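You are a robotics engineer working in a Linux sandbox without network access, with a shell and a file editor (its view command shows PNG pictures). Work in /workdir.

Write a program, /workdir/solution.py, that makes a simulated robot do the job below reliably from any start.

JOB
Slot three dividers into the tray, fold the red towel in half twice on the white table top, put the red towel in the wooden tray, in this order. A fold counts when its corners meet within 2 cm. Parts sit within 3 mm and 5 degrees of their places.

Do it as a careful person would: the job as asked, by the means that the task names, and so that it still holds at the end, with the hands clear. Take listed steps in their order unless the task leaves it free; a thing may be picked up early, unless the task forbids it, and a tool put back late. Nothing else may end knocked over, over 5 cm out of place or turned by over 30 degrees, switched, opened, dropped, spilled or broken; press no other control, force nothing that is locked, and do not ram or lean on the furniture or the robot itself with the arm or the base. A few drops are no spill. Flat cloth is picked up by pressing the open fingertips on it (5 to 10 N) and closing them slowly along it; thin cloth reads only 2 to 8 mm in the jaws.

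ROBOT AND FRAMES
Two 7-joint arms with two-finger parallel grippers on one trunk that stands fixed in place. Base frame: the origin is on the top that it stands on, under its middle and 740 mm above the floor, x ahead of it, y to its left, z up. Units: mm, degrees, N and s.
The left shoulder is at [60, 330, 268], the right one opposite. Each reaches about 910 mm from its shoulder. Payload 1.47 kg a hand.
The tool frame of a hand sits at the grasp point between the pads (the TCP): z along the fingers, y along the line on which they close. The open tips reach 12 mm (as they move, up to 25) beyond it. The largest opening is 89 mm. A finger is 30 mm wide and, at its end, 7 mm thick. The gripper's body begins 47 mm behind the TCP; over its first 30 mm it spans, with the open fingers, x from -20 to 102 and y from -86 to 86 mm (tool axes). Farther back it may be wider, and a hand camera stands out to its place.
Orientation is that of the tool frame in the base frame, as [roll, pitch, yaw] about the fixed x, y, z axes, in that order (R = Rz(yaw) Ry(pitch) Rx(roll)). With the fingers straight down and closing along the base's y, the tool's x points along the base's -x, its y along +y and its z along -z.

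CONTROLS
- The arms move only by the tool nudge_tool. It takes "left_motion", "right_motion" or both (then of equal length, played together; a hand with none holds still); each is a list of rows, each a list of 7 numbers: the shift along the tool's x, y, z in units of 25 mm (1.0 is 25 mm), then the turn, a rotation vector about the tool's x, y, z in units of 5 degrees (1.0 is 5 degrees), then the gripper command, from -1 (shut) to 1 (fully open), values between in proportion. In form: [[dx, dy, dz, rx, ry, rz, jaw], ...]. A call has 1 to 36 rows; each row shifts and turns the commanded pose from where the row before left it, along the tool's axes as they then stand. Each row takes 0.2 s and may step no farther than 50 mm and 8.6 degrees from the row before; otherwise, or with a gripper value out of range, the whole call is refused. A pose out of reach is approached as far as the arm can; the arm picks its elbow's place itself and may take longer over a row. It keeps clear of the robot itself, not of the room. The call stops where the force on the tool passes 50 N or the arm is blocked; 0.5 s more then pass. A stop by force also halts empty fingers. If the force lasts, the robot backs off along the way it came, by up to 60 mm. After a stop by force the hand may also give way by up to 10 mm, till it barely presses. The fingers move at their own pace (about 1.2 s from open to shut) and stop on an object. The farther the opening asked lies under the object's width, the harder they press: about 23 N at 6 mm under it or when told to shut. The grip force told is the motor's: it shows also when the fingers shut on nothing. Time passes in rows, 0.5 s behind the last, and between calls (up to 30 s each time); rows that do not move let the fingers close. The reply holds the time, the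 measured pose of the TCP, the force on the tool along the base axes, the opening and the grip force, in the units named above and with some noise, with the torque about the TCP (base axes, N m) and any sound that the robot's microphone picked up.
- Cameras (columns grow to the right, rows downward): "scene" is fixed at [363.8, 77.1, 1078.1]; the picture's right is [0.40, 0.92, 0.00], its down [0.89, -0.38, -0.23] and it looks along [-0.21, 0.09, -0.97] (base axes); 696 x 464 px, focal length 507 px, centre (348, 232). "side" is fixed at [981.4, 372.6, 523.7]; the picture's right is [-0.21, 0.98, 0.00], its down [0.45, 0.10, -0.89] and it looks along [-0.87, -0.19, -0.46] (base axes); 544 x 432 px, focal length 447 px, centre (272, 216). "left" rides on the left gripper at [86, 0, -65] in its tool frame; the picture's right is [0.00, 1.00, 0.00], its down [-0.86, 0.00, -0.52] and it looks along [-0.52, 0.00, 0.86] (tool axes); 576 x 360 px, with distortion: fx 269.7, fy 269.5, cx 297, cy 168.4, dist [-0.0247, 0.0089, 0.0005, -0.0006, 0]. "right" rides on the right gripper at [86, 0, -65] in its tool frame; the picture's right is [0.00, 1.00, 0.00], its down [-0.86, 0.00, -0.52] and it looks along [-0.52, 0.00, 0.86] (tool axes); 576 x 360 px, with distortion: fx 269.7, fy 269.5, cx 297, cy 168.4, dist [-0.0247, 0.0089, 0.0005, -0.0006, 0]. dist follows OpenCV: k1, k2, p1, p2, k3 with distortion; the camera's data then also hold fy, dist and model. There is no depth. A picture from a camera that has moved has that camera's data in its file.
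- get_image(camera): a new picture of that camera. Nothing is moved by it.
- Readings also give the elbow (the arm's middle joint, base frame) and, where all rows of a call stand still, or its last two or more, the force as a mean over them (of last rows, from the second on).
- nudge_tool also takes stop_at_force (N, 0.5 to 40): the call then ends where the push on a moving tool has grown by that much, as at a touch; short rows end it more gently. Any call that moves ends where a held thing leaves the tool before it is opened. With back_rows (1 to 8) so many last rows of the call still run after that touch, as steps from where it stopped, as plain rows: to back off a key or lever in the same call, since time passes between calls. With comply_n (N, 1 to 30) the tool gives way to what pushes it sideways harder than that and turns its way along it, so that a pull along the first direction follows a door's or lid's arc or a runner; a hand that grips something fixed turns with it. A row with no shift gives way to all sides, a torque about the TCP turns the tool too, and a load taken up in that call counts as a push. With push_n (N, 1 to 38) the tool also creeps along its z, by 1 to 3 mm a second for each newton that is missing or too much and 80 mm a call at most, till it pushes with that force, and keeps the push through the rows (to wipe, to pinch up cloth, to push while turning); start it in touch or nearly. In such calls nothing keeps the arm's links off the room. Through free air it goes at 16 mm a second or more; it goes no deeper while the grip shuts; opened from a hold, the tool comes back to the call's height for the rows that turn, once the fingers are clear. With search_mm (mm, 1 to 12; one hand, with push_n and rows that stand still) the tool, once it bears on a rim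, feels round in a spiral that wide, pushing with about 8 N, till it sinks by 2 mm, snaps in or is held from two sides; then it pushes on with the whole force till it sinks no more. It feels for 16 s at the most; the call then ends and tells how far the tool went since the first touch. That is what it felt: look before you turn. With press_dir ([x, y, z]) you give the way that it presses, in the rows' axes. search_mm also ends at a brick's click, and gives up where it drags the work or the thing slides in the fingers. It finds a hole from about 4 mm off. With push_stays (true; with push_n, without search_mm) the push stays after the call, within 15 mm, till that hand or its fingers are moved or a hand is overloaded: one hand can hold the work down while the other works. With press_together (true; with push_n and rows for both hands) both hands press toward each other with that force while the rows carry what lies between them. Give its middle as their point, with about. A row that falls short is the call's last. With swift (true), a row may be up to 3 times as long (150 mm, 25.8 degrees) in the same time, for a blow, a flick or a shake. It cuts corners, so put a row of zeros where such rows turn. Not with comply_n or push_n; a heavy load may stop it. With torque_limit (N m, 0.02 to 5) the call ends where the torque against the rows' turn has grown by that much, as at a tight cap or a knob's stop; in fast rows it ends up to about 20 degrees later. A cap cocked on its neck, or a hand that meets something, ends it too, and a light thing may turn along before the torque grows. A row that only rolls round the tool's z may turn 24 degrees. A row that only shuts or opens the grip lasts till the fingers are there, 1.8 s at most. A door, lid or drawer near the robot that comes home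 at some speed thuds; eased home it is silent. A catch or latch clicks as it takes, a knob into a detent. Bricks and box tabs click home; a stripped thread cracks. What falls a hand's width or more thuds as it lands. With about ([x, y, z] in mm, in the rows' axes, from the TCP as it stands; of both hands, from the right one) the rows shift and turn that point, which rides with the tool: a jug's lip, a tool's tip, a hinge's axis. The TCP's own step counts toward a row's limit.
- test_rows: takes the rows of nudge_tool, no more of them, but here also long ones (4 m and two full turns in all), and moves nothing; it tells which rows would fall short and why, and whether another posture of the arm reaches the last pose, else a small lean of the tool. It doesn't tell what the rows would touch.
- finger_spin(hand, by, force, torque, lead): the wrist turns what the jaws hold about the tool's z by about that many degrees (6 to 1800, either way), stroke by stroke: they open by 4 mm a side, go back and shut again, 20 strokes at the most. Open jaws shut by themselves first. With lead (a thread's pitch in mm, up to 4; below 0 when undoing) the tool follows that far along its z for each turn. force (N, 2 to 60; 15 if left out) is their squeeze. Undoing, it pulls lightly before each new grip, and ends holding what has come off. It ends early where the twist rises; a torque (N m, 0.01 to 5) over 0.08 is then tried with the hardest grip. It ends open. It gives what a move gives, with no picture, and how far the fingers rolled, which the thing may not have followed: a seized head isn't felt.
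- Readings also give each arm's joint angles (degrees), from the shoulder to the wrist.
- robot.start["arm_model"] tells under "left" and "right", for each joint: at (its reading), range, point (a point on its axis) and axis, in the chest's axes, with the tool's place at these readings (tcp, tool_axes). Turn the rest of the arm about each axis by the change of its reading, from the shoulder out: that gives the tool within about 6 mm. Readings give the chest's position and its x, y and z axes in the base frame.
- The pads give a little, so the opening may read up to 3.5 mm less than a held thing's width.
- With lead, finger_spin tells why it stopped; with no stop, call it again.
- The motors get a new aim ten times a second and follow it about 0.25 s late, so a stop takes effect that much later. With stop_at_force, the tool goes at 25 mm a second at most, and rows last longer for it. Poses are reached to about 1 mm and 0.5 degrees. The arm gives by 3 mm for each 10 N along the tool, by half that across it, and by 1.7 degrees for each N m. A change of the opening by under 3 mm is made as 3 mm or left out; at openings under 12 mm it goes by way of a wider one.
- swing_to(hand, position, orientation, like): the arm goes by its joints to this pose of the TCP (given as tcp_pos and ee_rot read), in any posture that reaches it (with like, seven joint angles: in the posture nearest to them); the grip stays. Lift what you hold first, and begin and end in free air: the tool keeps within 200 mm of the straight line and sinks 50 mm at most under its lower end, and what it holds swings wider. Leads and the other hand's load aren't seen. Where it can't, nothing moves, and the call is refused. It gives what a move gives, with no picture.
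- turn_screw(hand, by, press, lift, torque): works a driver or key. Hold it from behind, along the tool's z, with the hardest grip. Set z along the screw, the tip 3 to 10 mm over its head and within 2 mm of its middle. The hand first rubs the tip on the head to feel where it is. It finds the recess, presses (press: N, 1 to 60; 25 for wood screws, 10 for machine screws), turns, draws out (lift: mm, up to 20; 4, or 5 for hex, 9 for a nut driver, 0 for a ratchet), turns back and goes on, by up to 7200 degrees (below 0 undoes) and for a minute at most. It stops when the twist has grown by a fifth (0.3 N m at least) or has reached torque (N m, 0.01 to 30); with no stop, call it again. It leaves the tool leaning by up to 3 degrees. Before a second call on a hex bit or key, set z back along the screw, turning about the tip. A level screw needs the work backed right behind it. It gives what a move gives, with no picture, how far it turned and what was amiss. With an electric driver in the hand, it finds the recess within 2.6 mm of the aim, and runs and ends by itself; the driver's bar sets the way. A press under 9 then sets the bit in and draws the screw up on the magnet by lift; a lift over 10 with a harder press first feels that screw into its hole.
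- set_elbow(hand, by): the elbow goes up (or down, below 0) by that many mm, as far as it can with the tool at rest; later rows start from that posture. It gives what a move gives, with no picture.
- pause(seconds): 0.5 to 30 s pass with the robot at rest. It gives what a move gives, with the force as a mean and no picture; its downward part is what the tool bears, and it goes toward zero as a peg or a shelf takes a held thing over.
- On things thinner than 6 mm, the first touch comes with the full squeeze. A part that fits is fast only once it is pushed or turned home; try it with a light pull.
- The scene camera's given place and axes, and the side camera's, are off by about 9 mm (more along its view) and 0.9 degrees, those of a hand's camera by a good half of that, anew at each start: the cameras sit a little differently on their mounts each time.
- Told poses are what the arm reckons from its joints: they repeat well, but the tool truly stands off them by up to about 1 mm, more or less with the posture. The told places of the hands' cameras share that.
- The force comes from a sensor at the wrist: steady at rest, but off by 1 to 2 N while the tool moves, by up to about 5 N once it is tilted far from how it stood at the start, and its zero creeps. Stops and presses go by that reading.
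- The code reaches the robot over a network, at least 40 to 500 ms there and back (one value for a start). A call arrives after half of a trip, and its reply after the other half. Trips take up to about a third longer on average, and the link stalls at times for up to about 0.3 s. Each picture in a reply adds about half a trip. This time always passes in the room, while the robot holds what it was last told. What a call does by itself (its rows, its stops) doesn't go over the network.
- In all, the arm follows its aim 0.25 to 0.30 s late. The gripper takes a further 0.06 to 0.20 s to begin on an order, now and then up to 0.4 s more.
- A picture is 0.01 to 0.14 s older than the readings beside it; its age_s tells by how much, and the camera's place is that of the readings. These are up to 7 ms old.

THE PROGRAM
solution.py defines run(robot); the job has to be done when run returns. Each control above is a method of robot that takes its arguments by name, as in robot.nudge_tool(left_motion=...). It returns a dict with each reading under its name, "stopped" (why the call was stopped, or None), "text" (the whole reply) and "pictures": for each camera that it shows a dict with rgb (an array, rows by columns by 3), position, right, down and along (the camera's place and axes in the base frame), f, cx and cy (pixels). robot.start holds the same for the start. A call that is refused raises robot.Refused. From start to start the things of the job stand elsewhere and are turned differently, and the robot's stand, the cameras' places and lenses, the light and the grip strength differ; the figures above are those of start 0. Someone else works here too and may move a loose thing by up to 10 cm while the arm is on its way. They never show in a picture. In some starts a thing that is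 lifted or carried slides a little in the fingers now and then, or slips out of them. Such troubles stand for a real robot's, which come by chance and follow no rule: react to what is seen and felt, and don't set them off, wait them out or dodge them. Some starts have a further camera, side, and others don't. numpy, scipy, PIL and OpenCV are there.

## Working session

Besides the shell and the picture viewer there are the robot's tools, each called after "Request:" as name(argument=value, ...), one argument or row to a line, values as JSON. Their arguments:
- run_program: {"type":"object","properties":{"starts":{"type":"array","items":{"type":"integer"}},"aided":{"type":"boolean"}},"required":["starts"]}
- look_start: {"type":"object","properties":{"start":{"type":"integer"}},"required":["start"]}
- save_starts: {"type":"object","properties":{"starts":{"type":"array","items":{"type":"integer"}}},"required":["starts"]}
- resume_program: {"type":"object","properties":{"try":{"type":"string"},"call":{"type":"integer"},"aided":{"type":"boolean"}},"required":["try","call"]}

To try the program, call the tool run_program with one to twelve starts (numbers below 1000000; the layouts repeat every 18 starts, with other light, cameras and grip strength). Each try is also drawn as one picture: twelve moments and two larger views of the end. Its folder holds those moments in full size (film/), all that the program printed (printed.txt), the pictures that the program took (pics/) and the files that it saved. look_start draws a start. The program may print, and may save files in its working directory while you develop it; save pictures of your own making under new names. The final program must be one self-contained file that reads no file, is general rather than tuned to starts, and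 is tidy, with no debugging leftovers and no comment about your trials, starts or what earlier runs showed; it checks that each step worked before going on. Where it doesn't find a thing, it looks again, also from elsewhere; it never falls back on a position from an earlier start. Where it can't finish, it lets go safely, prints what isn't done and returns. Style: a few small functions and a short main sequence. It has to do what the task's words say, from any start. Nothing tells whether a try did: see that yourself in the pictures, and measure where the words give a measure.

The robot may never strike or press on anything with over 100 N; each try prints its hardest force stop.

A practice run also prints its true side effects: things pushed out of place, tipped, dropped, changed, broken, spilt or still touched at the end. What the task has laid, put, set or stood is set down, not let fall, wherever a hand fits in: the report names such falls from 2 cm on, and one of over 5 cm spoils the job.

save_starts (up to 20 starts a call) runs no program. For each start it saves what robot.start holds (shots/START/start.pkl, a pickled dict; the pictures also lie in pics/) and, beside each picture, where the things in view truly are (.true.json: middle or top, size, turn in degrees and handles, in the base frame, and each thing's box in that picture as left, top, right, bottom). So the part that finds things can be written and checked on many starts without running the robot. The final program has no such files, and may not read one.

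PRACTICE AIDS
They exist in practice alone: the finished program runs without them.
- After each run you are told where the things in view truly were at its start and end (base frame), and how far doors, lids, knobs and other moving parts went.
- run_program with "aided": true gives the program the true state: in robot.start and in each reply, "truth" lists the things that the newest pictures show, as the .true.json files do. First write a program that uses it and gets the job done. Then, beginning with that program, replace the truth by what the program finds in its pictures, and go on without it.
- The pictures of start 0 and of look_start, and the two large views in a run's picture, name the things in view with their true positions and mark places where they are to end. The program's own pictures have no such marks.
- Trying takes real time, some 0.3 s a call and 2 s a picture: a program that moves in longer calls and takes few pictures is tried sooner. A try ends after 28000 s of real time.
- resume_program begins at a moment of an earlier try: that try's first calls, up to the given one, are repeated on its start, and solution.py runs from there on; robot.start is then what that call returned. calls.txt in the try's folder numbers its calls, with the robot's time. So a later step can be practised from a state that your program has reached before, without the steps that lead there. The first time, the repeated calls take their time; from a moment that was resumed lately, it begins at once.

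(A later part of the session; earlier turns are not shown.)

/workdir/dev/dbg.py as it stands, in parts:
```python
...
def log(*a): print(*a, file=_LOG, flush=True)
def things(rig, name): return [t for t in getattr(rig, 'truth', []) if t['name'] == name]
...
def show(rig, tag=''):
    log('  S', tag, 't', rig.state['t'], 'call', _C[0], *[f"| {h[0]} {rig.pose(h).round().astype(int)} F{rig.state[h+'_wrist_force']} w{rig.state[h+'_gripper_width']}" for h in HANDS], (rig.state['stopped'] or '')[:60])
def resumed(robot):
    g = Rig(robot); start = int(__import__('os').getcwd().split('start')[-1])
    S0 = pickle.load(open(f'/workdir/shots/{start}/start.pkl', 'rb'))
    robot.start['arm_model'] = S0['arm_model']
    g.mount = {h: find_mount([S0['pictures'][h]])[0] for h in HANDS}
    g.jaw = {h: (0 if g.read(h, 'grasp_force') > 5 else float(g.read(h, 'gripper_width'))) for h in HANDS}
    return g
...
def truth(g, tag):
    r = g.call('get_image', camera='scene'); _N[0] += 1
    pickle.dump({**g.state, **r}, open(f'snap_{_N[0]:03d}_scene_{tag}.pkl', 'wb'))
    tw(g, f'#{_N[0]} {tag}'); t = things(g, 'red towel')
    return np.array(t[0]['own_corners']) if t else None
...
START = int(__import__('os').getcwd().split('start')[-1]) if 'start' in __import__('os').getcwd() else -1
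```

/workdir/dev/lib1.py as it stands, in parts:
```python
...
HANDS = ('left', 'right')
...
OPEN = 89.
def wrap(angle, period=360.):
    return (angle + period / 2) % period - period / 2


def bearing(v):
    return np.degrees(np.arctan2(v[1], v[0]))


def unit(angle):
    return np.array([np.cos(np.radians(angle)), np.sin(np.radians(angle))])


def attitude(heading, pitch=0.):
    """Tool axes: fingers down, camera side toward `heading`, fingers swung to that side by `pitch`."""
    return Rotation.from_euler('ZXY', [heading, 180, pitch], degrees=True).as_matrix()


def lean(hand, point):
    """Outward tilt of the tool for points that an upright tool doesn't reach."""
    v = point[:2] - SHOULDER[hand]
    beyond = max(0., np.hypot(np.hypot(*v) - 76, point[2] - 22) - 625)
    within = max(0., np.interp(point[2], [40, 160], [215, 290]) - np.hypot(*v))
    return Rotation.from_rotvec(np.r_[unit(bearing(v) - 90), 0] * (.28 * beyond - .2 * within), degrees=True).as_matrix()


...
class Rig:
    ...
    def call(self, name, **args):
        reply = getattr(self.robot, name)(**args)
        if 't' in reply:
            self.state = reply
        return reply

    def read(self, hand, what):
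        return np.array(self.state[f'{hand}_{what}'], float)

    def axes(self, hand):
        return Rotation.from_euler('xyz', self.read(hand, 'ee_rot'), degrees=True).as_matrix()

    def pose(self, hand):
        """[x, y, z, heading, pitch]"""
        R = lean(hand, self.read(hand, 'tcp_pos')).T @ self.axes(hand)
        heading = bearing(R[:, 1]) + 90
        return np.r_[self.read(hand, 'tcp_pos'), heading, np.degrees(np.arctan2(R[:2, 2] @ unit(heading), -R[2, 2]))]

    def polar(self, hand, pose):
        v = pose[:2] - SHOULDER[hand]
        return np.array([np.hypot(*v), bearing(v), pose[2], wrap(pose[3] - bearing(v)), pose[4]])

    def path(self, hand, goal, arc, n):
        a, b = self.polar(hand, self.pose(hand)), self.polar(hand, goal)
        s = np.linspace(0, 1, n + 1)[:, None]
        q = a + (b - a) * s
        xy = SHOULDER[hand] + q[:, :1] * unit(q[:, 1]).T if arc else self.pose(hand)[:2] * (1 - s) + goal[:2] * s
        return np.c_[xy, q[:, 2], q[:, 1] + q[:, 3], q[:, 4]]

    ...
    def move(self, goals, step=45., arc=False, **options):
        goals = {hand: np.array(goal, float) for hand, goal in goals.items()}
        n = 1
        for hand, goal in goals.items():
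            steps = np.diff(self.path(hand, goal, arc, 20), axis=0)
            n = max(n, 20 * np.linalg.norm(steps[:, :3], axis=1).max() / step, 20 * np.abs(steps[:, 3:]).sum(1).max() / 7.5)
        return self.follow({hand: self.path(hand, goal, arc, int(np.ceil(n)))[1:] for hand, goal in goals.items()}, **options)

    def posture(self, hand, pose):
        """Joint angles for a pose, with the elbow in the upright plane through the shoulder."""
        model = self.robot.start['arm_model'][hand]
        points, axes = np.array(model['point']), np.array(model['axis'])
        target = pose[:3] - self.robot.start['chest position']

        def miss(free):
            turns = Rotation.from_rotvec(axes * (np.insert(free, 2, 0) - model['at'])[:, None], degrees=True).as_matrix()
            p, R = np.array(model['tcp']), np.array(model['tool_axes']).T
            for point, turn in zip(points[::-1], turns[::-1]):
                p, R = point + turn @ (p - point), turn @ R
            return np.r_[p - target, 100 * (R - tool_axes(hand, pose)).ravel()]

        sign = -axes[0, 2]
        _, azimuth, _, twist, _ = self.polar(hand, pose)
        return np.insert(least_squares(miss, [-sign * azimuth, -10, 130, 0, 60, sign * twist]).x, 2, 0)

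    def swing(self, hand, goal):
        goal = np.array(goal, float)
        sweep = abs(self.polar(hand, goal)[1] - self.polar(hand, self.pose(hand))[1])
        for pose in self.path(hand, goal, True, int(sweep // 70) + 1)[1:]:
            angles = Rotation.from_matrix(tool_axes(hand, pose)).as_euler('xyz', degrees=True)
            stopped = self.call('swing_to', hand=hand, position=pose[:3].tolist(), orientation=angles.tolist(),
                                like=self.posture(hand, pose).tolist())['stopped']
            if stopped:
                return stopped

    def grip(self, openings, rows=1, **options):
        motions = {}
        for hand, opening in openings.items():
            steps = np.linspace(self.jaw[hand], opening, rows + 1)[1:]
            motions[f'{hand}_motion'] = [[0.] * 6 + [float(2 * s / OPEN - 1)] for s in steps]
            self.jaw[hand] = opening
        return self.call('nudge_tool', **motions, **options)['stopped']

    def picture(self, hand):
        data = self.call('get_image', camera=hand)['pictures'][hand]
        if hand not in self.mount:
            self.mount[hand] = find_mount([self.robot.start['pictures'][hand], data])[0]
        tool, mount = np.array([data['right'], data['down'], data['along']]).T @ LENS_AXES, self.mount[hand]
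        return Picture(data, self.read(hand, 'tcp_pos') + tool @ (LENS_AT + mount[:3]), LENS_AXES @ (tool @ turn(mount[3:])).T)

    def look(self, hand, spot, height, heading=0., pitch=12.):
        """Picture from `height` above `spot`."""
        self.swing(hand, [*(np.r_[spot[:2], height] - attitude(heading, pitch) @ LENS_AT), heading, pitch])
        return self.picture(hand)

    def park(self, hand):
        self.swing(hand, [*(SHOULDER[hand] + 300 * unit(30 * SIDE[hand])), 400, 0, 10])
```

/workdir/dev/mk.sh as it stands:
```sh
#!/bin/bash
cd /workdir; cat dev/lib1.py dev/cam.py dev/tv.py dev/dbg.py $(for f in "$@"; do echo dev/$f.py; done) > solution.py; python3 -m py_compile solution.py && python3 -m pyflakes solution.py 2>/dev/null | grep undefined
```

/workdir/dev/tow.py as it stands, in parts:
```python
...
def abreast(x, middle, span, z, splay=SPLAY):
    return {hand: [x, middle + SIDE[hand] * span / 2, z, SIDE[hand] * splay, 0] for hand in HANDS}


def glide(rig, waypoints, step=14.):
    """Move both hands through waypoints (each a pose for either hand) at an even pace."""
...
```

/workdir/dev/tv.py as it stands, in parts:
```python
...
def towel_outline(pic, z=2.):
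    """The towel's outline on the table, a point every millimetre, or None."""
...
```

```bash
cd /workdir; cat dev/tow.py dev/x9.py dev/x8.py
```

```text
# ---------------------------------------------------------------- handling the towel
SPLAY = 70.


def holds(rig, hand):
    return rig.jaw[hand] == 0 and rig.read(hand, 'gripper_width') > .45


def holders(rig):
    return [hand for hand in HANDS if holds(rig, hand)]


def shifted(rig, hand, z):
    pose = rig.pose(hand)
    pose[2] = z
    return pose


def abreast(x, middle, span, z, splay=SPLAY):
    return {hand: [x, middle + SIDE[hand] * span / 2, z, SIDE[hand] * splay, 0] for hand in HANDS}


def glide(rig, waypoints, step=14.):
    """Move both hands through waypoints (each a pose for either hand) at an even pace."""
    poses = np.array([[rig.pose(hand) for hand in HANDS]] + [[point[hand] for hand in HANDS] for point in waypoints], float)
    poses[..., 3] = np.unwrap(poses[..., 3], period=360, axis=0)
    way = np.r_[0, np.cumsum(np.linalg.norm(np.diff(poses, axis=0), axis=2).max(1))]
    s = np.linspace(0, way[-1], int(way[-1] / step) + 2)[1:]
    return rig.follow({hand: np.stack([np.interp(s, way, c) for c in poses[:, i].T], 1) for i, hand in enumerate(HANDS)})


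def pinch(rig, hand, xy, heading, span, force):
    rig.jaw[hand] = span
    rig.swing(hand, [*xy, 120, heading, 0])
    rig.move({hand: [*xy, 45, heading, 0]}, step=25)
    rig.move({hand: [*xy, 10, heading, 0]}, step=4, stop_at_force=4)
    if rig.grip({hand: 0}, 12, push_n=force):
        rig.grip({hand: 0}, 3, push_n=force)
    rig.move({hand: [*xy, 45, heading, 0]}, step=8); show(rig, 'pinched')
    return holds(rig, hand)


def corners_in(pic):
    outline = towel_outline(pic)
    found = corners(pic, outline) if outline is not None else []
    log('corners', [(c.point.round().tolist(), round(c.inward), c.name, c.hand, round(c.flaw, 2), round(c.gap)) for c in found if c.flaw < 1.9])
    return found


def pinch_corner(rig, hand, spot):
    """Pinch up the corner near a spot along its middle line; gives the corner and how far it stands out from the TCP."""
    for span, force, flaw in ((46, 7, 1.2), (52, 9, 1.7), (58, 10, 1.7)):
        rig.grip({hand: OPEN})
        found = corners_in(rig.look(hand, spot + [10, 0], 240, 0, 15))
        corner = next((c for c in found if c.flaw < flaw and np.linalg.norm(c.point - spot) < 70), None)
        if corner is None:
            return None
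        spot, inset = corner.point, span / 2 + max(17, corner.gap + 12)
        if pinch(rig, hand, spot + inset * unit(corner.inward), wrap(corner.inward + 180), span, force):
            return corner, inset


def take_heap(rig, hand, xy):
    heading = bearing(xy - SHOULDER[hand])
    rig.jaw[hand] = 50
    rig.swing(hand, [*xy, 130, heading, 0])
    for z in (52, 42):
        rig.grip({hand: 50})
        rig.move({hand: [*xy, z, heading, 0]}, step=15)
        rig.grip({hand: 0}); show(rig, 'heap')
        if holds(rig, hand):
            return True
    return pinch(rig, hand, xy, heading, 50, 8)


def stretch(rig, middle, span, most, height, splay=SPLAY):
    """Lift the towel with both hands and part them until it is taut; gives their distance."""
    rig.move(abreast(350, middle, span, height, splay), step=25)

    def pull():
        return (rig.read('right', 'wrist_force')[1] - rig.read('left', 'wrist_force')[1]) / 2

    slack = pull(); P = []
    while span < most and pull() < slack + .8 and len(holders(rig)) == 2:
        span += 6
        rig.move(abreast(350, middle, span, height, splay)); P.append(round(pull() - slack, 1))
    log('stretch', span, P); show(rig, 'taut')
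    return span - 6


def hang(rig, hand, axis, twisted=0.):
    rig.move({hand: [*axis, 690, bearing(axis - SHOULDER[hand]) + twisted, 20]}, step=30)


def take_lowest(rig, hand, axis):
    """Take the lowest tip of the hanging towel between the pads; gives its height, or None."""
    def view(heading, height):
        rig.swing(hand, [*(axis + 170 * unit(heading)), height, heading, -60])
        return rig.picture(hand, 'side')

    rig.grip({hand: OPEN})
    headings = SIDE[hand] * np.array([97, 76, 55])
    pic = view(headings[1], 360)
    rays = hanging_tips(pic)
    if not len(rays):
        return None
    height = pic.position[2] + rays[0, 2] / np.linalg.norm(rays[0, :2]) * np.linalg.norm(axis - pic.position[:2])
    for twisted in (65, -65, None):
        found = lowest_tip([view(heading, np.clip(height + 75, 260, 500)) for heading in headings], axis)
        log('lowest', found)
        if found:
            tip, widths = found[0], np.where(found[0][0] + 340 * unit(headings)[0] < 570, found[1], 99)
            if min(widths) < (33 if twisted == 65 else 48):
                break
        if twisted:
            hang(rig, OTHER[hand], axis, twisted * SIDE[hand]); rig.call('pause', seconds=3.)
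    if not found:
        return None
    heading = headings[np.argmin(widths)]
    rig.move({hand: [*(tip[:2] + 90 * unit(heading)), tip[2] + 10, heading, -90]})
    rig.move({hand: [*(tip[:2] + 5 * unit(heading)), tip[2] + 10, heading, -90]}, step=25)
    rig.grip({hand: 0})
    rig.move({hand: shifted(rig, hand, tip[2] + 40)}, step=20); show(rig, 'air')
    return tip[2] if holds(rig, hand) else None


def take_diagonal(rig, side):
    """From any hold, pass the towel from hand to hand by its lowest tip until two opposite corners are held."""
    axis = np.array([310, 70 * side])
    for cycle in range(7):
        if not holders(rig):
            return False
        holder = holders(rig)[0]
        helper = OTHER[holder]
        rig.park(helper)
        rig.move({holder: shifted(rig, holder, max(250, rig.pose(holder)[2]))}, step=30)
        hang(rig, holder, axis)
        height = take_lowest(rig, helper, axis)
        if height is None:
            continue
        length = 690 - height
        log('length', length)
        if length > 495:
            return True
        rig.move(abreast(340, axis[1], length - 20, 450, 85), step=30)
        rig.move({holder: [340, axis[1] + SIDE[holder] * .35 * length, 450 - .3 * length, 85 * SIDE[holder], 0],
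                  helper: [340, axis[1] - SIDE[holder] * .35 * length, 450 + .3 * length, 85 * SIDE[helper], 0]}, step=30)
        if holds(rig, helper):
            rig.grip({holder: OPEN})
    return False


def free_corner(rig, hand):
    """The tip that lies farthest out on the table beside a hand that holds the towel's diagonal, or None."""
    outline = towel_outline(rig.picture(hand))
    x, y = rig.pose(hand)[:2]
    near = [tip for tip, _ in (tips(outline) if outline is not None else []) if tip[0] > x + 40 and 110 < abs(tip[1] - y) < 265]
    return max(near, key=lambda tip: tip[0], default=None)


def take_edge(rig, side):
    """From the diagonal, lay a third corner out on the table and take it with the hand that is farther from it."""
    middle = 140 * side
    span = stretch(rig, middle, 490, 545, 400, 85)
    rig.move(abreast(545, middle, span, 295, 85), step=20)
    glide(rig, [abreast(x, middle, span, z, 85) for x, z in ((300, 165), (260, 125))])
    spots = {hand: free_corner(rig, hand) if holds(rig, hand) else None for hand in HANDS}
    log('spots', spots)
    keeper = max(HANDS, key=lambda hand: int(holds(rig, hand)) if spots[hand] is None else spots[hand][0])
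    taker = OTHER[keeper]
    rig.move({taker: [215 + 45 * side * SIDE[taker], middle + SIDE[taker] * 175, 70, 85 * SIDE[taker], 0]}, step=20)
    rig.grip({taker: 45})
    rig.move({taker: shifted(rig, taker, 170)}, step=30)
    return spots[keeper] is not None and pinch_corner(rig, taker, spots[keeper]) is not None and len(holders(rig)) == 2


def lying_corners(rig, middle):
    """The flat corners that lie ahead of the hands, or None."""
    ends = {}
    for hand in HANDS:
        found = [c for c in corners_in(rig.picture(hand, 'half')) if c.point[0] > 330 and (c.point[1] - middle) * SIDE[hand] > 60]
        if not found or found[0].flaw > 1.2 or found[0].gap > 8:
            return None
        ends[hand] = found[0].point
    return ends if abs(np.linalg.norm(ends['left'] - ends['right']) - SHORT) < 12 else None


def half_lay(rig, middle):
    """Lay the lower half of the towel, held by a short edge, flat on the table; gives the corner on each hand's side."""
    rig.move(abreast(350, middle, 200, 200), step=20)
    span = stretch(rig, middle, 215, 310, 480)
    for attempt in range(3):
        if len(holders(rig)) < 2 or span > 305:
            return None
        rig.move(abreast(555, middle, span, 455), step=15); rig.call('pause', seconds=2.)
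        glide(rig, [abreast(x, middle, span, z) for x, z in ((295, 325), (220, 210))]); show(rig, 'half')
        ends = lying_corners(rig, middle)
        if ends or attempt == 2:
            return ends
        rig.move(abreast(330, middle, span, 480), step=20)


def fold_over(rig, ends, insets):
    heading, centre = bearing(ends['left'] - ends['right']) - 90, (ends['left'] + ends['right']) / 2
    span = np.linalg.norm(rig.pose('left')[:2] - rig.pose('right')[:2])
    lead = np.mean(insets) * np.cos(np.radians(SPLAY))

    def at(ahead, z):
        return {hand: [*(centre + ahead * unit(heading) + span / 2 * unit(heading + 90 * SIDE[hand])), z, heading + SPLAY * SIDE[hand], 0] for hand in HANDS}

    glide(rig, [at(-205 + (205 - lead) * np.sin(a), 33 + 165 * np.cos(a)) for a in np.linspace(0, np.pi / 2, 8)]); show(rig, 'landed')
    for hand in HANDS: rig.picture(hand, 'landed')
    rig.grip({hand: 50 for hand in HANDS}, 6)
    rig.move({hand: shifted(rig, hand, 120) for hand in HANDS}, step=15)


def put_down(rig, middle):
    rig.move(abreast(225, middle, 230, 80), step=15)
    rig.grip({hand: 45 for hand in HANDS})
    rig.move(abreast(280, middle, 420, 260, 45))


def fold_once(rig, side):
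    near, far = HANDS[::int(side)]
    middle = 160 * side
    if len(holders(rig)) == 2:
        put_down(rig, middle)
    if not holders(rig):
        rig.park(near); rig.grip({far: OPEN})
        outline = towel_outline(rig.look(far, [430, 110 * side], 400)); rig.park(far)
        take_heap(rig, near, outline.mean(0))
    if not (take_diagonal(rig, side) and take_edge(rig, side)):
        return False
    ends = half_lay(rig, middle)
    if not ends:
        return False
    put_down(rig, middle); rig.park(far)
    taken = [pinch_corner(rig, hand, ends[hand]) for hand in (near, far)]
    ends = all(taken) and half_lay(rig, middle)
    if not ends:
        return False
    fold_over(rig, ends, [inset for _, inset in taken])
    rig.park(far); rig.grip({near: OPEN}); rig.look(near, [400, middle], 330)
    return True
@guarded
def run(robot):
    rig = resumed(robot); side = (1 if START % 18 in (0, 3, 8, 9, 10, 13, 17) else -1); middle = 150 * side
    near, far = HANDS[::side]
    span = rig.pose('left')[1] - rig.pose('right')[1]
    rig.move(abreast(555, middle, span, 455, 85), step=15); rig.call('pause', seconds=2.)
    glide(rig, [abreast(x, middle, span, z, 80) for x, z in ((335, 325), (270, 210), (190, 80))]); show(rig, 'half')
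    C = truth(rig, 'half'); C = C[np.argsort(-C[:, 0])[:2]]; C = C[np.argsort(-C[:, 1])]
    rig.grip({hand: OPEN for hand in HANDS})
    rig.move(abreast(280, middle, 420, 260, 45))
    S = {}
    for hand, c in zip(HANDS, C):
        guess = np.array([c[0] + max(0, -c[2] - 7) - 215, c[1]])
        pic = rig.look(hand, guess + [0, 30 * SIDE[hand]], 240, 90 * SIDE[hand], 15)
        S[hand] = stripe_at_edge(pic, guess, 90 * SIDE[hand]); log('stripe', guess, S[hand])
    for hand in HANDS:
        point, out, _ = S[hand]
        pinch(rig, hand, point - 22 * unit(out) + [4, 0], out, 46, 8)
    span = stretch(rig, middle, 260, 300, 270, 85); truth(rig, 'double')
    rig.move(abreast(520, middle, span, 250, 85), step=15); rig.call('pause', seconds=2.); truth(rig, 'double')
    glide(rig, [abreast(x, middle, span, z, 85) for x, z in ((300, 130), (225, 40))]); show(rig, 'laid')
    for hand in HANDS: rig.picture(hand, 'landed')
    rig.grip({hand: 60 for hand in HANDS})
    rig.move(abreast(280, middle, 420, 260, 45))
    rig.park(far); rig.grip({near: OPEN}); rig.look(near, [420, middle], 330)
@guarded
def run(robot):
    rig = Rig(robot); rig.truth = robot.start['truth']
    side = np.sign([t for t in things(rig, 'wooden tray') if 'centre' in t][0]['centre'][1])
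    for hand in sorted(HANDS, key=lambda h: -SIDE[h] * rig.pose(h)[1]):
        rig.park(hand); rig.picture(hand, 'park')
    for attempt in range(3):
        log('ATTEMPT', attempt)
        if fold_once(rig, side): break
```

```bash
cd /workdir; cat dev/tow1.py | sed -n 25,110p; cat dev/ov.py dev/ov2.py dev/sv.py dev/lg.py dev/base.py; ls runs/040_start8; cat runs/040_start8/log.txt
```

```text
    rig.move({hand: [*xy, 10, heading, 0]}, step=4, stop_at_force=4)
    if rig.grip({hand: 0}, 12, push_n=force):
        rig.grip({hand: 0}, 3, push_n=force)
    rig.move({hand: [*xy, 60, heading, 0]}, step=12); show(rig, 'pinched')
    return holds(rig, hand)


def shifted(rig, hand, z):
    pose = rig.pose(hand)
    pose[2] = z
    return pose


def let_go(rig, hand):
    if rig.jaw[hand] == 0:
        rig.move({hand: shifted(rig, hand, 75)}, step=25)
        rig.grip({hand: 45})
        rig.move({hand: shifted(rig, hand, 160)}, step=30)


def survey(rig, hand, y):
    rig.grip({hand: OPEN})
    pic = rig.look(hand, [430, y], 400)
    outline = towel_outline(pic)
    found = corners(pic, outline) if outline is not None else []
    log('corners', [(c.point.round().tolist(), round(c.inward), c.name, c.hand, round(c.flaw, 2), round(c.gap)) for c in found if c.flaw < 1.5])
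    return outline, [c for c in found if c.flaw < 1.15]


def can_take(hand, corner):
    return corner.hand in (hand, None) and reaches(hand, corner.point + INSET * unit(corner.inward), corner.inward + 180)


def take_corner(rig, hand, corner):
    heading = wrap(corner.inward + 180)
    for span in (38, 48):
        rig.grip({hand: OPEN})
        pic = rig.look(hand, corner.point + 10 * unit(heading), 230, heading, 15)
        outline = towel_outline(pic)
        close = [c for c in (corners(pic, outline) if outline is not None else []) if np.linalg.norm(c.point - corner.point) < 30]
        log('close', [(c.point.round().tolist(), round(c.inward), c.name, c.hand, round(c.flaw, 2), round(c.gap)) for c in close])
        if not close or close[0].flaw > 1 or close[0].name != corner.name:
            return None
        corner = close[0]
        if pinch(rig, hand, corner.point + (max(19, corner.gap + 14) + span / 2) * unit(corner.inward), wrap(corner.inward + 180), span):
            return corner


def take_heap(rig, hand, xy):
    heading = bearing(xy - SHOULDER[hand])
    rig.jaw[hand] = 50
    rig.swing(hand, [*xy, 130, heading, 0])
    for z in (52, 42, 32):
        rig.grip({hand: 50})
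        rig.move({hand: [*xy, z, heading, 0]}, step=15)
        rig.grip({hand: 0}); show(rig, 'heap')
        if holds(rig, hand):
            return True
    return pinch(rig, hand, xy, heading, 50)


def abreast(x, middle, span, z, splay, pitch=0.):
    return {hand: [x, middle + SIDE[hand] * span / 2, z, SIDE[hand] * splay, pitch] for hand in HANDS}


def stretch(rig, middle, span, height, splay, most):
    """Lift the towel with both hands and part them until it is taut; gives their distance."""
    rig.move(abreast(350, middle, span, height, splay), step=25)

    def pull():
        return (rig.read('right', 'wrist_force')[1] - rig.read('left', 'wrist_force')[1]) / 2

    slack = pull(); P = []
    while span < most and pull() < slack + 1.:
        span += 8
        rig.move(abreast(350, middle, span, height, splay)); P.append(round(pull() - slack, 1))
    log('stretch', span, P); show(rig, 'taut')
    return span - 8


def hang(rig, hand, axis, twisted=0.):
    rig.move({hand: [*axis, 690, bearing(axis - SHOULDER[hand]) + twisted, 20]}, step=30)


def take_lowest(rig, hand, axis):
    """Take the lowest tip of the hanging towel between the pads; gives its height, or None."""
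# ortho views: ov.py runs cols pats size res [cx]
exec(open('/workdir/dev/base.py').read())
cols=int(sys.argv[2]); S=int(sys.argv[4]) if len(sys.argv)>4 else 600; res=float(sys.argv[5]) if len(sys.argv)>5 else 2.
ims=[];labs=[]
for f in files(sys.argv[1],sys.argv[3]):
    s,pic=load(f); C=own(s); o=towel_outline(pic)
    c=(o.min(0)+o.max(0))/2 if o is not None else np.array([300,0.])
    im=ortho(pic,c,S,res)
    if C is not None:
        for i,q in enumerate(pic.hit(pic.project(C),2)):
            u,v=((q[:2]-c+S/2)/res).astype(int)[::-1].tolist()
            cv2.circle(im,(u,v),2,(0,255,0),-1); cv2.putText(im,str(i),(u+5,v),0,.5,(255,0,0),1)
    ims.append(im); labs.append(f.split('/')[-2].split('_start')[1]+' '+f.split('/')[-1][5:-4].replace('left','L').replace('right','R')+' @%d,%d'%(c[0],c[1]))
mont(ims,'/workdir/view/a.png',cols,1,labs)
# first n matching snaps of each run, one run per row: ov2.py runs n pats size res [skip]
exec(open('/workdir/dev/base.py').read())
n=int(sys.argv[2]); S=int(sys.argv[4]); res=float(sys.argv[5]); skip=int(sys.argv[6]) if len(sys.argv)>6 else 0
ims=[];labs=[]
for d in [d for r in sys.argv[1].split(',') for d in sorted(glob.glob('/workdir/runs/'+r))]:
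    F=files(d.split('/')[-1],sys.argv[3]); F=F[skip:][:n]
    for f in F:
        s,pic=load(f); C=own(s); o=towel_outline(pic)
        c=(o.min(0)+o.max(0))/2 if o is not None else np.array([300,0.])
        im=ortho(pic,c,S,res); k=im.shape[0]//6; im0=im
        if C is not None:
            for i,q in enumerate(pic.hit(pic.project(C),2)):
                u,v=((q[:2]-c+S/2)/res).astype(int)[::-1].tolist()
                cv2.circle(im,(u,v),2,(0,255,0),-1); cv2.putText(im,str(i),(u+5,v),0,.5,(255,0,0),1)
        ims.append(im[k:-k]); labs.append(f.split('/')[-2].split('_start')[1]+' '+f.split('/')[-1][6:10]+' @%d,%d'%(c[0],c[1]))
    for _ in range(n-len(F)): ims.append(np.zeros_like(ims[-1])); labs.append('')
mont(ims,'/workdir/view/a.png',n,1,labs)
# raw snaps: sv.py runs cols pats scale
exec(open('/workdir/dev/base.py').read())
cols=int(sys.argv[2]); sc=float(sys.argv[4]) if len(sys.argv)>4 else 1
ims=[];labs=[]
for f in files(sys.argv[1],sys.argv[3]):
    s,pic=load(f); C=own(s); im=pic.data['rgb'][:,:,::-1]; k=sc*(.78 if 'scene' in f else 1)
    im=cv2.resize(np.clip(im*(200/np.percentile(im,90)),0,255).astype(np.uint8),None,fx=k,fy=k,interpolation=cv2.INTER_AREA)
    if C is not None:
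        for i,(u,v) in enumerate((pic.project(C)*k).clip(-999,2999).astype(int).tolist()):
            cv2.circle(im,(u,v),2,(0,255,0),-1); cv2.putText(im,str(i),(u+5,v),0,.5,(255,0,0),1)
    ims.append(im); labs.append(f.split('/')[-2].split('_start')[1]+' '+f.split('/')[-1][5:-4])
mont(ims,'/workdir/view/a.png',cols,1,labs)
# compact log: lg.py runs regex-to-keep
import sys,glob,re
for d in [d for r in sys.argv[1].split(',') for d in sorted(glob.glob('/workdir/runs/'+r))]:
    out=[]
    for l in open(d+'/log.txt'):
        if not re.search(sys.argv[2],l): continue
        l=re.sub(r'F\[[^]]*\]|array|np\.\w+|\.0\b','',l); l=re.sub(r'(\d\d\.\d)\d+',r'\1',l); l=re.sub(r',? +',' ',l).strip()
        out.append(l[:int(sys.argv[3]) if len(sys.argv)>3 else 140])
    print('---',d.split('/')[-1]); print('\n'.join(out))
import sys,pickle,glob,time,os
sys.path.insert(0,'/workdir/dev')
exec(''.join(open(f'/workdir/dev/{n}.py').read() for n in ('lib1','cam','tv')))
from mont import mont
np.set_printoptions(precision=1,suppress=True,linewidth=200)
_M={}
def mount_of(st,h):
    if (st,h) not in _M: _M[st,h]=find_mount([pickle.load(open(f'/workdir/shots/{st}/start.pkl','rb'))['pictures'][h]])[0]
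    return _M[st,h]
def load(f):
    S=pickle.load(open(f,'rb')); h=list(S['pictures'])[0]; p=S['pictures'][h]
    if h not in HANDS: return S,Picture({'dist':np.zeros(5),'fy':p['f'],**p},np.array(p['position']),np.array([p['right'],p['down'],p['along']]))
    if 'place' in S: return S,Picture(p,*S['place'])
    m=mount_of(int(f.split('/')[-2].split('start')[1]),h)
    R=np.array([p['right'],p['down'],p['along']]).T@LENS_AXES
    tcp=np.array(S[h+'_tcp_pos']) if h+'_tcp_pos' in S else p['position']-R@LENS_AT
    return S,Picture(p,tcp+R@(LENS_AT+m[:3]),LENS_AXES@turn(m[3:]).T@R.T)
def own(S):
    T=[t for t in S.get('truth',[]) if t['name']=='red towel']
    return np.array(T[0]['own_corners']) if T else None
def ortho(pic,c,S,res=1.,z=2.,ang=0):
    s=np.arange(-S/2,S/2,res); g=grid(s,s)@turn([0,0,ang])[:2,:2].T
    uv=pic.project(lifted(g+c[:2],z)).astype(np.float32); rgb=pic.data['rgb']
    return np.clip(cv2.remap(np.ascontiguousarray(rgb[:,:,::-1]),uv[...,0],uv[...,1],cv2.INTER_LINEAR)*(210/np.percentile(rgb,90)),0,255).astype(np.uint8)
def files(runs,pats):
    return [f for r in runs.split(',') for d in sorted(glob.glob('/workdir/runs/'+r)) for f in sorted(glob.glob(d+'/snap_*')) if any(p in f.split('/')[-1] for p in pats.split(','))]
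calls.txt
film
film.png
log.txt
pics
printed.txt
snap_001_scene_half.pkl
snap_002_left_run.pkl
snap_003_right_run.pkl
snap_004_scene_double.pkl
snap_005_scene_double.pkl
snap_006_left_landed.pkl
snap_007_right_landed.pkl
snap_008_left_run.pkl
solution.py
  S half t 242.9 call 4 | l [189 288  82  80   0] F[2.1, -2.5, 0.0] w2.0 | r [189  13  80 -80   0] F[-0.4, 3.1, 0.2] w2.5 
  T #1 half t 242.9 call 5 ([[449, -10, -51], [445, 305, -44], [180, 316, 51], [190, -2, 41]], 0.67, 72.0)
  T #2 run t 249.4 call 9 ([[449, -10, -51], [444, 305, -45], [192, 320, 2], [191, 10, 11]], 0.71, 37.0)
stripe [267. 305.] (array([280.2, 314.7]), 90.59662804746209, 0.2287928096498509)
  T #3 run t 251.7 call 11 ([[449, -10, -51], [444, 305, -45], [192, 320, 2], [191, 10, 11]], 0.71, 37.0)
stripe [278. -10.] (array([282.3,  -9. ]), -89.95109022322387, 0.2394178345334676)
  S pinched t 268.2 call 16 | l [282 293  42  90   0] F[0.6, 0.2, -0.2] w2.8 | r [278  26 155 -90  15] F[0.0, 0.2, 0.6] w88.8 
  S pinched t 284.6 call 21 | l [282 293  42  90   0] F[0.4, 0.1, -0.1] w2.8 | r [285  11  41 270   0] F[-0.3, 0.5, 0.4] w2.8 
stretch 290 [0.3, 0.2, 0.2, 0.2, 1.2]
  S taut t 291.6 call 27 | l [350 295 271  85   0] F[0.4, -0.8, -0.1] w2.8 | r [350   5 270 -85   0] F[-0.4, 1.3, 0.4] w2.8 
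  T #4 double t 291.6 call 28 ([[351, -11, 47], [344, 310, 49], [335, 318, 47], [335, 5, 53]], 0.06, 263.0)
  T #5 double t 297.4 call 31 ([[520, -12, 26], [517, 309, 28], [507, 318, 27], [503, 5, 33]], 0.08, 243.0)
  S laid t 303.6 call 32 | l [226 292  40  85   0] F[1.2, 0.6, 0.0] w2.8 | r [223  10  42 -85   0] F[-0.1, 0.1, 0.8] w2.8 
  T #6 landed t 303.6 call 33 ([[415, -11, 2], [416, 312, 1], [414, 321, 1], [415, -6, 1]], 0.49, 32.0)
  T #7 landed t 303.6 call 34 ([[415, -11, 2], [416, 312, 1], [414, 321, 1], [415, -6, 1]], 0.49, 32.0)
  T #8 run t 314.9 call 41 ([[415, -11, 2], [416, 312, 1], [414, 321, 1], [415, -6, 1]], 0.51, 9.0)
```

View /workdir/view/a.png

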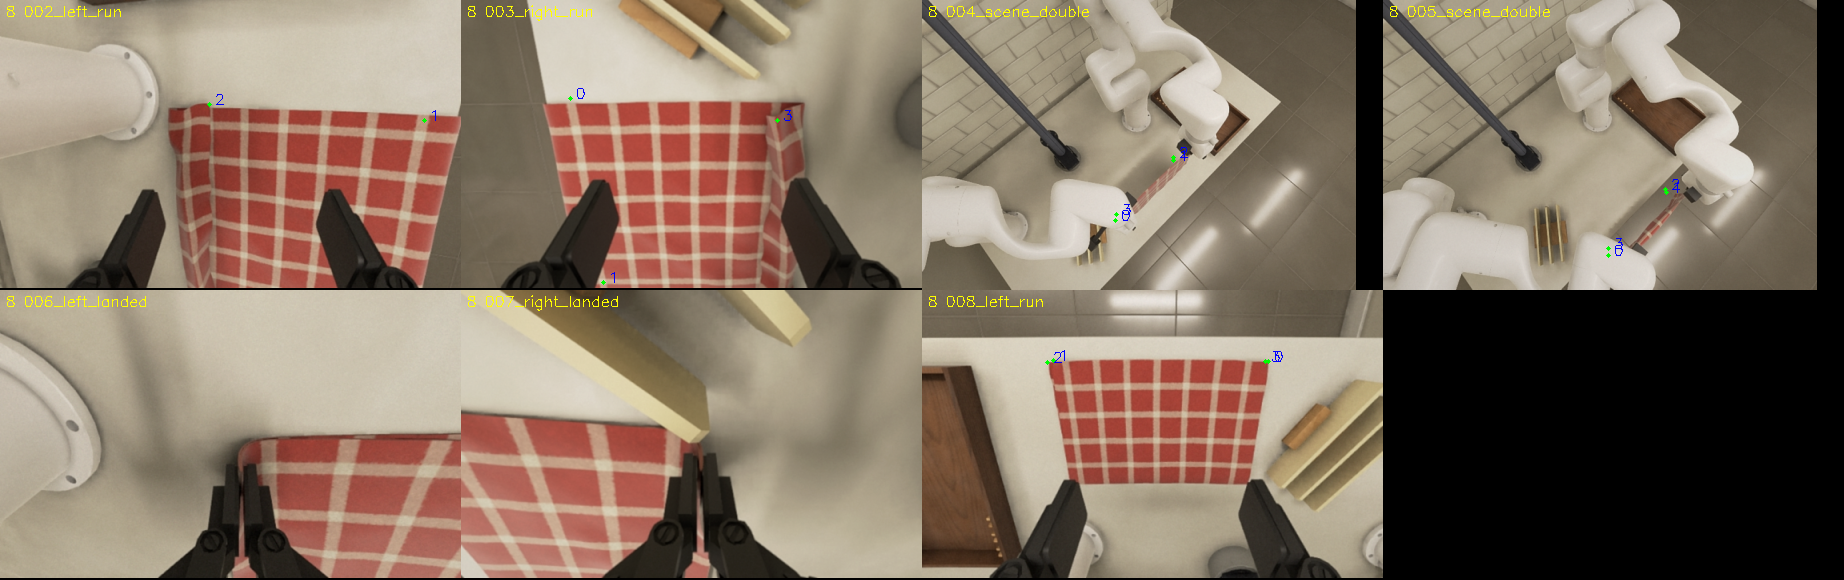

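```bash
cd /workdir; cp dev/lib1.py dev/lib1_old.py; cp dev/tow.py dev/tow2.py; python3 - <<'E'
s=open('dev/lib1.py').read()
s=s.replace('''def attitude(heading, pitch=0.):
    """Tool axes: fingers down, camera side toward `heading`, fingers swung to that side by `pitch`."""
    return Rotation.from_euler('ZXY', [heading, 180, pitch], degrees=True).as_matrix()
''','''def attitude(heading, pitch=0., roll=0.):
    """Tool axes: fingers down, camera side toward `heading`, fingers swung that way by `pitch` and to its left by `roll`."""
    return Rotation.from_euler('ZXY', [heading, 180 + roll, pitch], degrees=True).as_matrix()


def full(pose):
    return np.r_[pose, 0., 0.][:6]
''')
s=s.replace('''        """[x, y, z, heading, pitch]"""
        R = lean(hand, self.read(hand, 'tcp_pos')).T @ self.axes(hand)
        heading = bearing(R[:, 1]) + 90
        return np.r_[self.read(hand, 'tcp_pos'), heading, np.degrees(np.arctan2(R[:2, 2] @ unit(heading), -R[2, 2]))]
''','''        """[x, y, z, heading, pitch, roll]"""
        R = lean(hand, self.read(hand, 'tcp_pos')).T @ self.axes(hand) @ attitude(0)
        heading, roll, pitch = Rotation.from_matrix(R).as_euler('ZXY', degrees=True)
        return np.r_[self.read(hand, 'tcp_pos'), heading, -pitch, roll]
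''')
s=s.replace("wrap(pose[3] - bearing(v)), pose[4]])","wrap(pose[3] - bearing(v)), *pose[4:]])")
s=s.replace("q[:, 1] + q[:, 3], q[:, 4]]","q[:, 1] + q[:, 3], q[:, 4:]]")
s=s.replace("goals = {hand: np.array(goal, float) for hand, goal in goals.items()}","goals = {hand: full(goal) for hand, goal in goals.items()}")
s=s.replace("_, azimuth, _, twist, _ = self.polar(hand, pose)","_, azimuth, _, twist = self.polar(hand, pose)[:4]")
s=s.replace("        goal = np.array(goal, float)\n        sweep","        goal = full(goal)\n        sweep")
open('dev/lib1.py','w').write(s)
s=open('dev/tow.py').read()
s=s.replace("[[point[hand] for hand in HANDS] for point in waypoints]","[[full(point[hand]) for hand in HANDS] for point in waypoints]")
open('dev/tow.py','w').write(s)
E
cat > dev/x10.py <<'E'
def pinch2(rig, poses, span, force):
    at = lambda z: {hand: [*pose[:2], z, *pose[2:]] for hand, pose in poses.items()}
    for hand in poses:
        rig.jaw[hand] = span
        rig.swing(hand, at(120)[hand]); show(rig, 'over')
    rig.move(at(45), step=25)
    rig.move(at(8), step=4, stop_at_force=4); show(rig, 'touch')
    shut = {hand: 0 for hand in poses}
    rig.grip({hand: span for hand in poses}, 4, push_n=force); show(rig, 'pressed')
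    if rig.grip(shut, 14, push_n=force):
        rig.grip(shut, 3, push_n=force)
    rig.move(at(45), step=8); show(rig, 'pinched')

@guarded
def run(robot):
    rig = resumed(robot); side = (1 if START % 18 in (0, 3, 8, 9, 10, 13, 17) else -1)
    near, far = HANDS[::side]
    pic = rig.look(near, [380, 150 * side], 380, 0, 5)
    o = towel_outline(pic); (cx, cy), (w, h), a = cv2.minAreaRect(o.astype(np.float32)); log('rect', cx, cy, w, h, a)
    x0, x1 = o[:, 0].min(), o[:, 0].max(); y = (o[:, 1].min() + o[:, 1].max()) / 2; log(x0, x1, y)
    log(things(rig, 'red towel'))
    x0, x1 = cx - 107, cx + 107
    pinch2(rig, {near: [x0 + 20, cy, 180], far: [x1 - 18, cy, 0]}, 89, 9); truth(rig, 'pinched')
    for h in HANDS: rig.picture(h, 'pinched')
    def at(y, z, roll=0, more=0):
        return {near: [x0 + 20, y, z, 180, 0, -roll * side], far: [x1 - 18 + more, y, z, 0, 0, roll * side]}
    rig.move(at(cy, 190), step=12); show(rig, 'up'); truth(rig, 'up')
    rig.move(at(200 * side, 160), step=12); rig.call('pause', seconds=2.); show(rig, 'up'); truth(rig, 'up')
    glide(rig, [at(110 * side, 90, 20), at(60 * side, 45, 35)], 10); show(rig, 'laid'); truth(rig, 'laid')
    for h in HANDS: rig.picture(h, 'laid')
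    rig.grip({h: 40 for h in HANDS}, 4)
    rig.move(at(10 * side, 110, 35), step=12); rig.move(at(10 * side, 200), step=25)
    rig.park(far); rig.grip({near: OPEN}); rig.look(near, [360, 130 * side], 300)
E
dev/mk.sh tow x10; python3 - <<'E'
exec(open('/workdir/dev/lib1.py').read())
R=attitude(30,20,10); print(Rotation.from_matrix(R@attitude(0)).as_euler('ZXY',degrees=True), attitude(0,0,20)[:,2], attitude(0,20,0)[:,2], attitude(0)[:,0])
E
```

```text
[ 30.  10. -20.] [ 0.          0.34202014 -0.93969262] [ 3.42020143e-01 -1.15079156e-16 -9.39692621e-01] [1. 0. 0.]
```

Request:
resume_program(
  try="040_start8",
  call=169,
  aided=true,
)

```text
start 8: the program ran to its end; ended at 376 s after 30 calls; force stops 0; side effects: none; picture: runs/041_start8/film.png
truly, at the start (base frame, mm): tray divider middle [262.0, -159.0, 30.0], turned 145.0 degrees; tray divider middle [284.0, -126.0, 30.0], turned 145.0 degrees; tray divider middle [307.0, -93.0, 30.0], turned 145.0 degrees; red towel middle [210.0, 162.0, 20.0], its own corners [[270.0, 258.0, 1.0], [165.0, 260.0, 3.0], [83.0, 53.0, 1.0], [297.0, 104.0, 1.0]], 28% lying open; white table top top [100.0, 200.0, 0.0], turned 90.0 degrees; wooden tray top [274.0, 550.0, 6.0], turned 90.0 degrees; wooden tray middle [222.0, 550.0, 20.0], turned 90.0 degrees; slotted block middle [284.0, -126.0, 11.0], turned 145.0 degrees
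truly, at the end (base frame, mm): tray divider middle [262.0, -159.0, 30.0], turned 145.0 degrees; tray divider middle [284.0, -126.0, 30.0], turned 145.0 degrees; tray divider middle [307.0, -93.0, 30.0], turned 145.0 degrees; red towel middle [312.0, 119.0, 7.0], its own corners [[414.0, 149.0, 1.0], [410.0, 187.0, 9.0], [410.0, 173.0, 1.0], [413.0, 166.0, 1.0]], 25% lying open; white table top top [100.0, 200.0, 0.0], turned 90.0 degrees; wooden tray top [274.0, 550.0, 6.0], turned 90.0 degrees; slotted block middle [284.0, -126.0, 11.0], turned 145.0 degrees
```

```bash
cd /workdir; cat runs/041_start8/log.txt | cut -c1-900; python3 dev/sv.py 041_start8 4 snap 0.8
```

```text
  T #1 run t 316.6 call 2 ([[415, -11, 2], [416, 312, 1], [414, 321, 1], [415, -6, 1]], 0.51, 9.0)
rect 308.8362121582031 154.2002410888672 214.76068115234375 328.9901123046875 0.20399318635463715
201.00013383062463 416.0 154.5
[{'name': 'red towel', 'centre': [312.0, 154.0, 2.0], 'corners': [[199.0, 316.0, 1.0], [199.0, -6.0, 1.0], [415.0, -11.0, 2.0], [414.0, 321.0, 1.0]], 'top_z': 9.0, 'own_corners': [[415.0, -11.0, 2.0], [416.0, 312.0, 1.0], [414.0, 321.0, 1.0], [415.0, -6.0, 1.0]], 'lies_open': 0.51}]
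  S over t 321.0 call 3 | l [222 154 120 180   0   0] F[1.0, 0.4, 0.3] w88.8 | r [ 320 -480  400    0   10    0] F[-0.1, 0.2, 0.3] w59.6 
  S over t 325.3 call 5 | l [ 222  154  120 -180    0    0] F[0.8, 0.4, 0.2] w88.8 | r [396 154 120   0   0   0] F[-0.3, 0.1, 0.2] w59.6 
  S touch t 330.5 call 7 | l [ 222  154   15 -180    0    0] F[0.8, 0.1, 0.2] w88.8 | r [399 156  16   0   0   0] F[0.0, 0.6, 1.8] w88.8 stopped in row 10 (right hand): the force on the tool change
  S pressed t 331.9 call 8 | l [223 153  14 180   0   0] F[0.0, 1.2, 7.7] w89.6 | r [399 156  15   0   0   0] F[-2.3, -0.7, 9.8] w89.3 
  S pinched t 345.0 call 10 | l [ 220  155   42 -180    0    0] F[0.4, 0.4, 0.0] w5.6 | r [397 153  40   0   0   0] F[-0.3, -0.1, 0.0] w3.9 
  T #2 pinched t 345.0 call 11 ([[418, 30, 2], [415, 278, 1], [410, 295, 1], [416, 27, 1]], 0.42, 49.0)
  T #3 pinched t 345.0 call 12 ([[418, 30, 2], [415, 278, 1], [410, 295, 1], [416, 27, 1]], 0.42, 49.0)
  T #4 pinched t 345.0 call 13 ([[418, 30, 2], [415, 278, 1], [410, 295, 1], [416, 27, 1]], 0.42, 49.0)
  S up t 348.7 call 14 | l [ 221  154  190 -180    0    0] F[1.2, 0.4, 0.0] w5.6 | r [398 154 189   0   0   0] F[-0.5, 0.3, -0.1] w3.9 
  T #5 up t 348.7 call 15 ([[416, 147, 36], [406, 157, 42], [411, 153, 15], [411, 153, 35]], 0.07, 195.0)
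  S up t 354.0 call 17 | l [222 199 161 180   0   0] F[2.0, 0.0, 0.1] w5.6 | r [397 200 160   0   0   0] F[-0.4, -0.1, 0.0] w3.9 
  T #6 up t 354.0 call 18 ([[415, 182, 6], [408, 207, 12], [411, 185, 1], [413, 185, 5]], 0.07, 166.0)
  S laid t 358.8 call 19 | l [ 221   60   45 -180    0  -35] F[2.6, 0.2, 0.7] w3.9 | r [397  60  46   0   0  35] F[-0.8, -0.2, -0.1] w3.9 
  T #7 laid t 358.8 call 20 ([[414, 149, 1], [410, 187, 9], [410, 173, 1], [413, 166, 1]], 0.23, 51.0)
  T #8 laid t 358.8 call 21 ([[414, 149, 1], [410, 187, 9], [410, 173, 1], [413, 166, 1]], 0.23, 51.0)
  T #9 laid t 358.8 call 22 ([[414, 149, 1], [410, 187, 9], [410, 173, 1], [413, 166, 1]], 0.23, 51.0)
  T #10 run t 375.9 call 30 ([[414, 149, 1], [410, 187, 9], [410, 173, 1], [413, 166, 1]], 0.25, 22.0)
```

View /workdir/view/a.png

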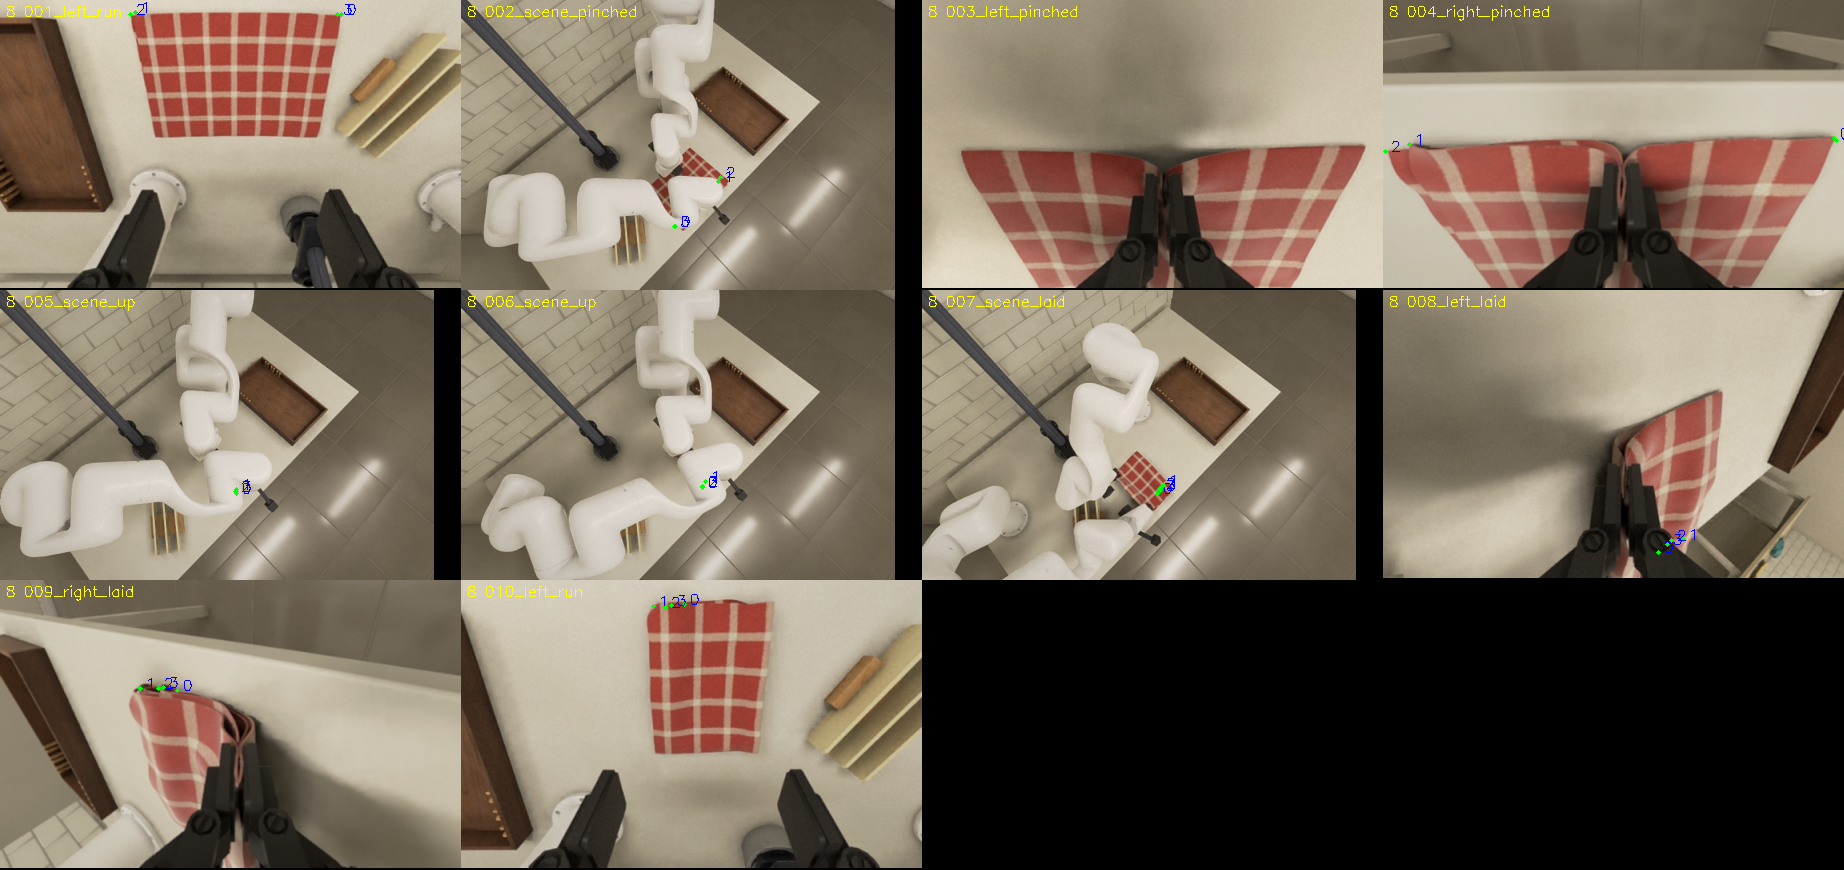

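```bash
cd /workdir; python3 - <<'E'
s=open('dev/x10.py').read()
i=s.index("    def at(y, z, roll=0")
s=s[:i]+'''    def at(x, z, roll=0, angle=90, span=179):
        c = np.array([x, 150 * side]); d = unit(angle * side)
        return {near: [*(c + span / 2 * d), z, angle * side, 0, -roll * side], far: [*(c - span / 2 * d), z, (angle - 180) * side, 0, roll * side]}
    rig.move(at(cx, 220, 0, 180), step=12); show(rig, 'up'); truth(rig, 'up')
    glide(rig, [at(cx + 170 * s, 220 - 20 * s, 0, 180 - 90 * s) for s in np.linspace(0, 1, 7)[1:]], 8)
    rig.call('pause', seconds=2.); show(rig, 'up'); truth(rig, 'up')
    for h in HANDS: rig.picture(h, 'hang')
    glide(rig, [at(310, 115, 10)], 12); truth(rig, 'mid')
    glide(rig, [at(245, 42, 25)], 12); show(rig, 'laid'); truth(rig, 'laid')
    for h in HANDS: rig.picture(h, 'laid')
    rig.grip({h: 40 for h in HANDS}, 4)
    rig.move(at(230, 110, 25), step=12); rig.move(abreast(280, 150 * side, 420, 260, 45))
    rig.park(far); rig.grip({near: OPEN}); rig.look(near, [380, 150 * side], 250)
'''
s=s.replace("    for h in HANDS: rig.picture(h, 'pinched')\n","").replace("    log(things(rig, 'red towel'))\n","")
open('dev/x10.py','w').write(s)
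E
dev/mk.sh tow x10
```

```text
(no output)
```

Request:
resume_program(
  try="040_start8",
  call=169,
  aided=true,
)

```text
start 8: the program ran to its end; ended at 380 s after 33 calls; force stops 0; side effects: lt towel on the floor; picture: runs/042_start8/film.png
truly, at the start (base frame, mm): tray divider middle [262.0, -159.0, 30.0], turned 145.0 degrees; tray divider middle [284.0, -126.0, 30.0], turned 145.0 degrees; tray divider middle [307.0, -93.0, 30.0], turned 145.0 degrees; red towel middle [210.0, 162.0, 20.0], its own corners [[270.0, 258.0, 1.0], [165.0, 260.0, 3.0], [83.0, 53.0, 1.0], [297.0, 104.0, 1.0]], 28% lying open; white table top top [100.0, 200.0, 0.0], turned 90.0 degrees; wooden tray top [274.0, 550.0, 6.0], turned 90.0 degrees; wooden tray middle [222.0, 550.0, 20.0], turned 90.0 degrees; slotted block middle [284.0, -126.0, 11.0], turned 145.0 degrees
truly, at the end (base frame, mm): tray divider middle [262.0, -159.0, 30.0], turned 145.0 degrees; tray divider middle [284.0, -126.0, 30.0], turned 145.0 degrees; tray divider middle [307.0, -93.0, 30.0], turned 145.0 degrees; red towel middle [427.0, 128.0, -724.0], its own corners [[493.0, -3.0, -726.0], [470.0, 153.0, -732.0], [366.0, -2.0, -736.0], [444.0, 3.0, -739.0]], 28% lying open; white table top top [100.0, 200.0, 0.0], turned 90.0 degrees; wooden tray top [274.0, 550.0, 6.0], turned 90.0 degrees; slotted block middle [284.0, -126.0, 11.0], turned 145.0 degrees; wooden tray middle [222.0, 550.0, 20.0], turned 90.0 degrees
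```

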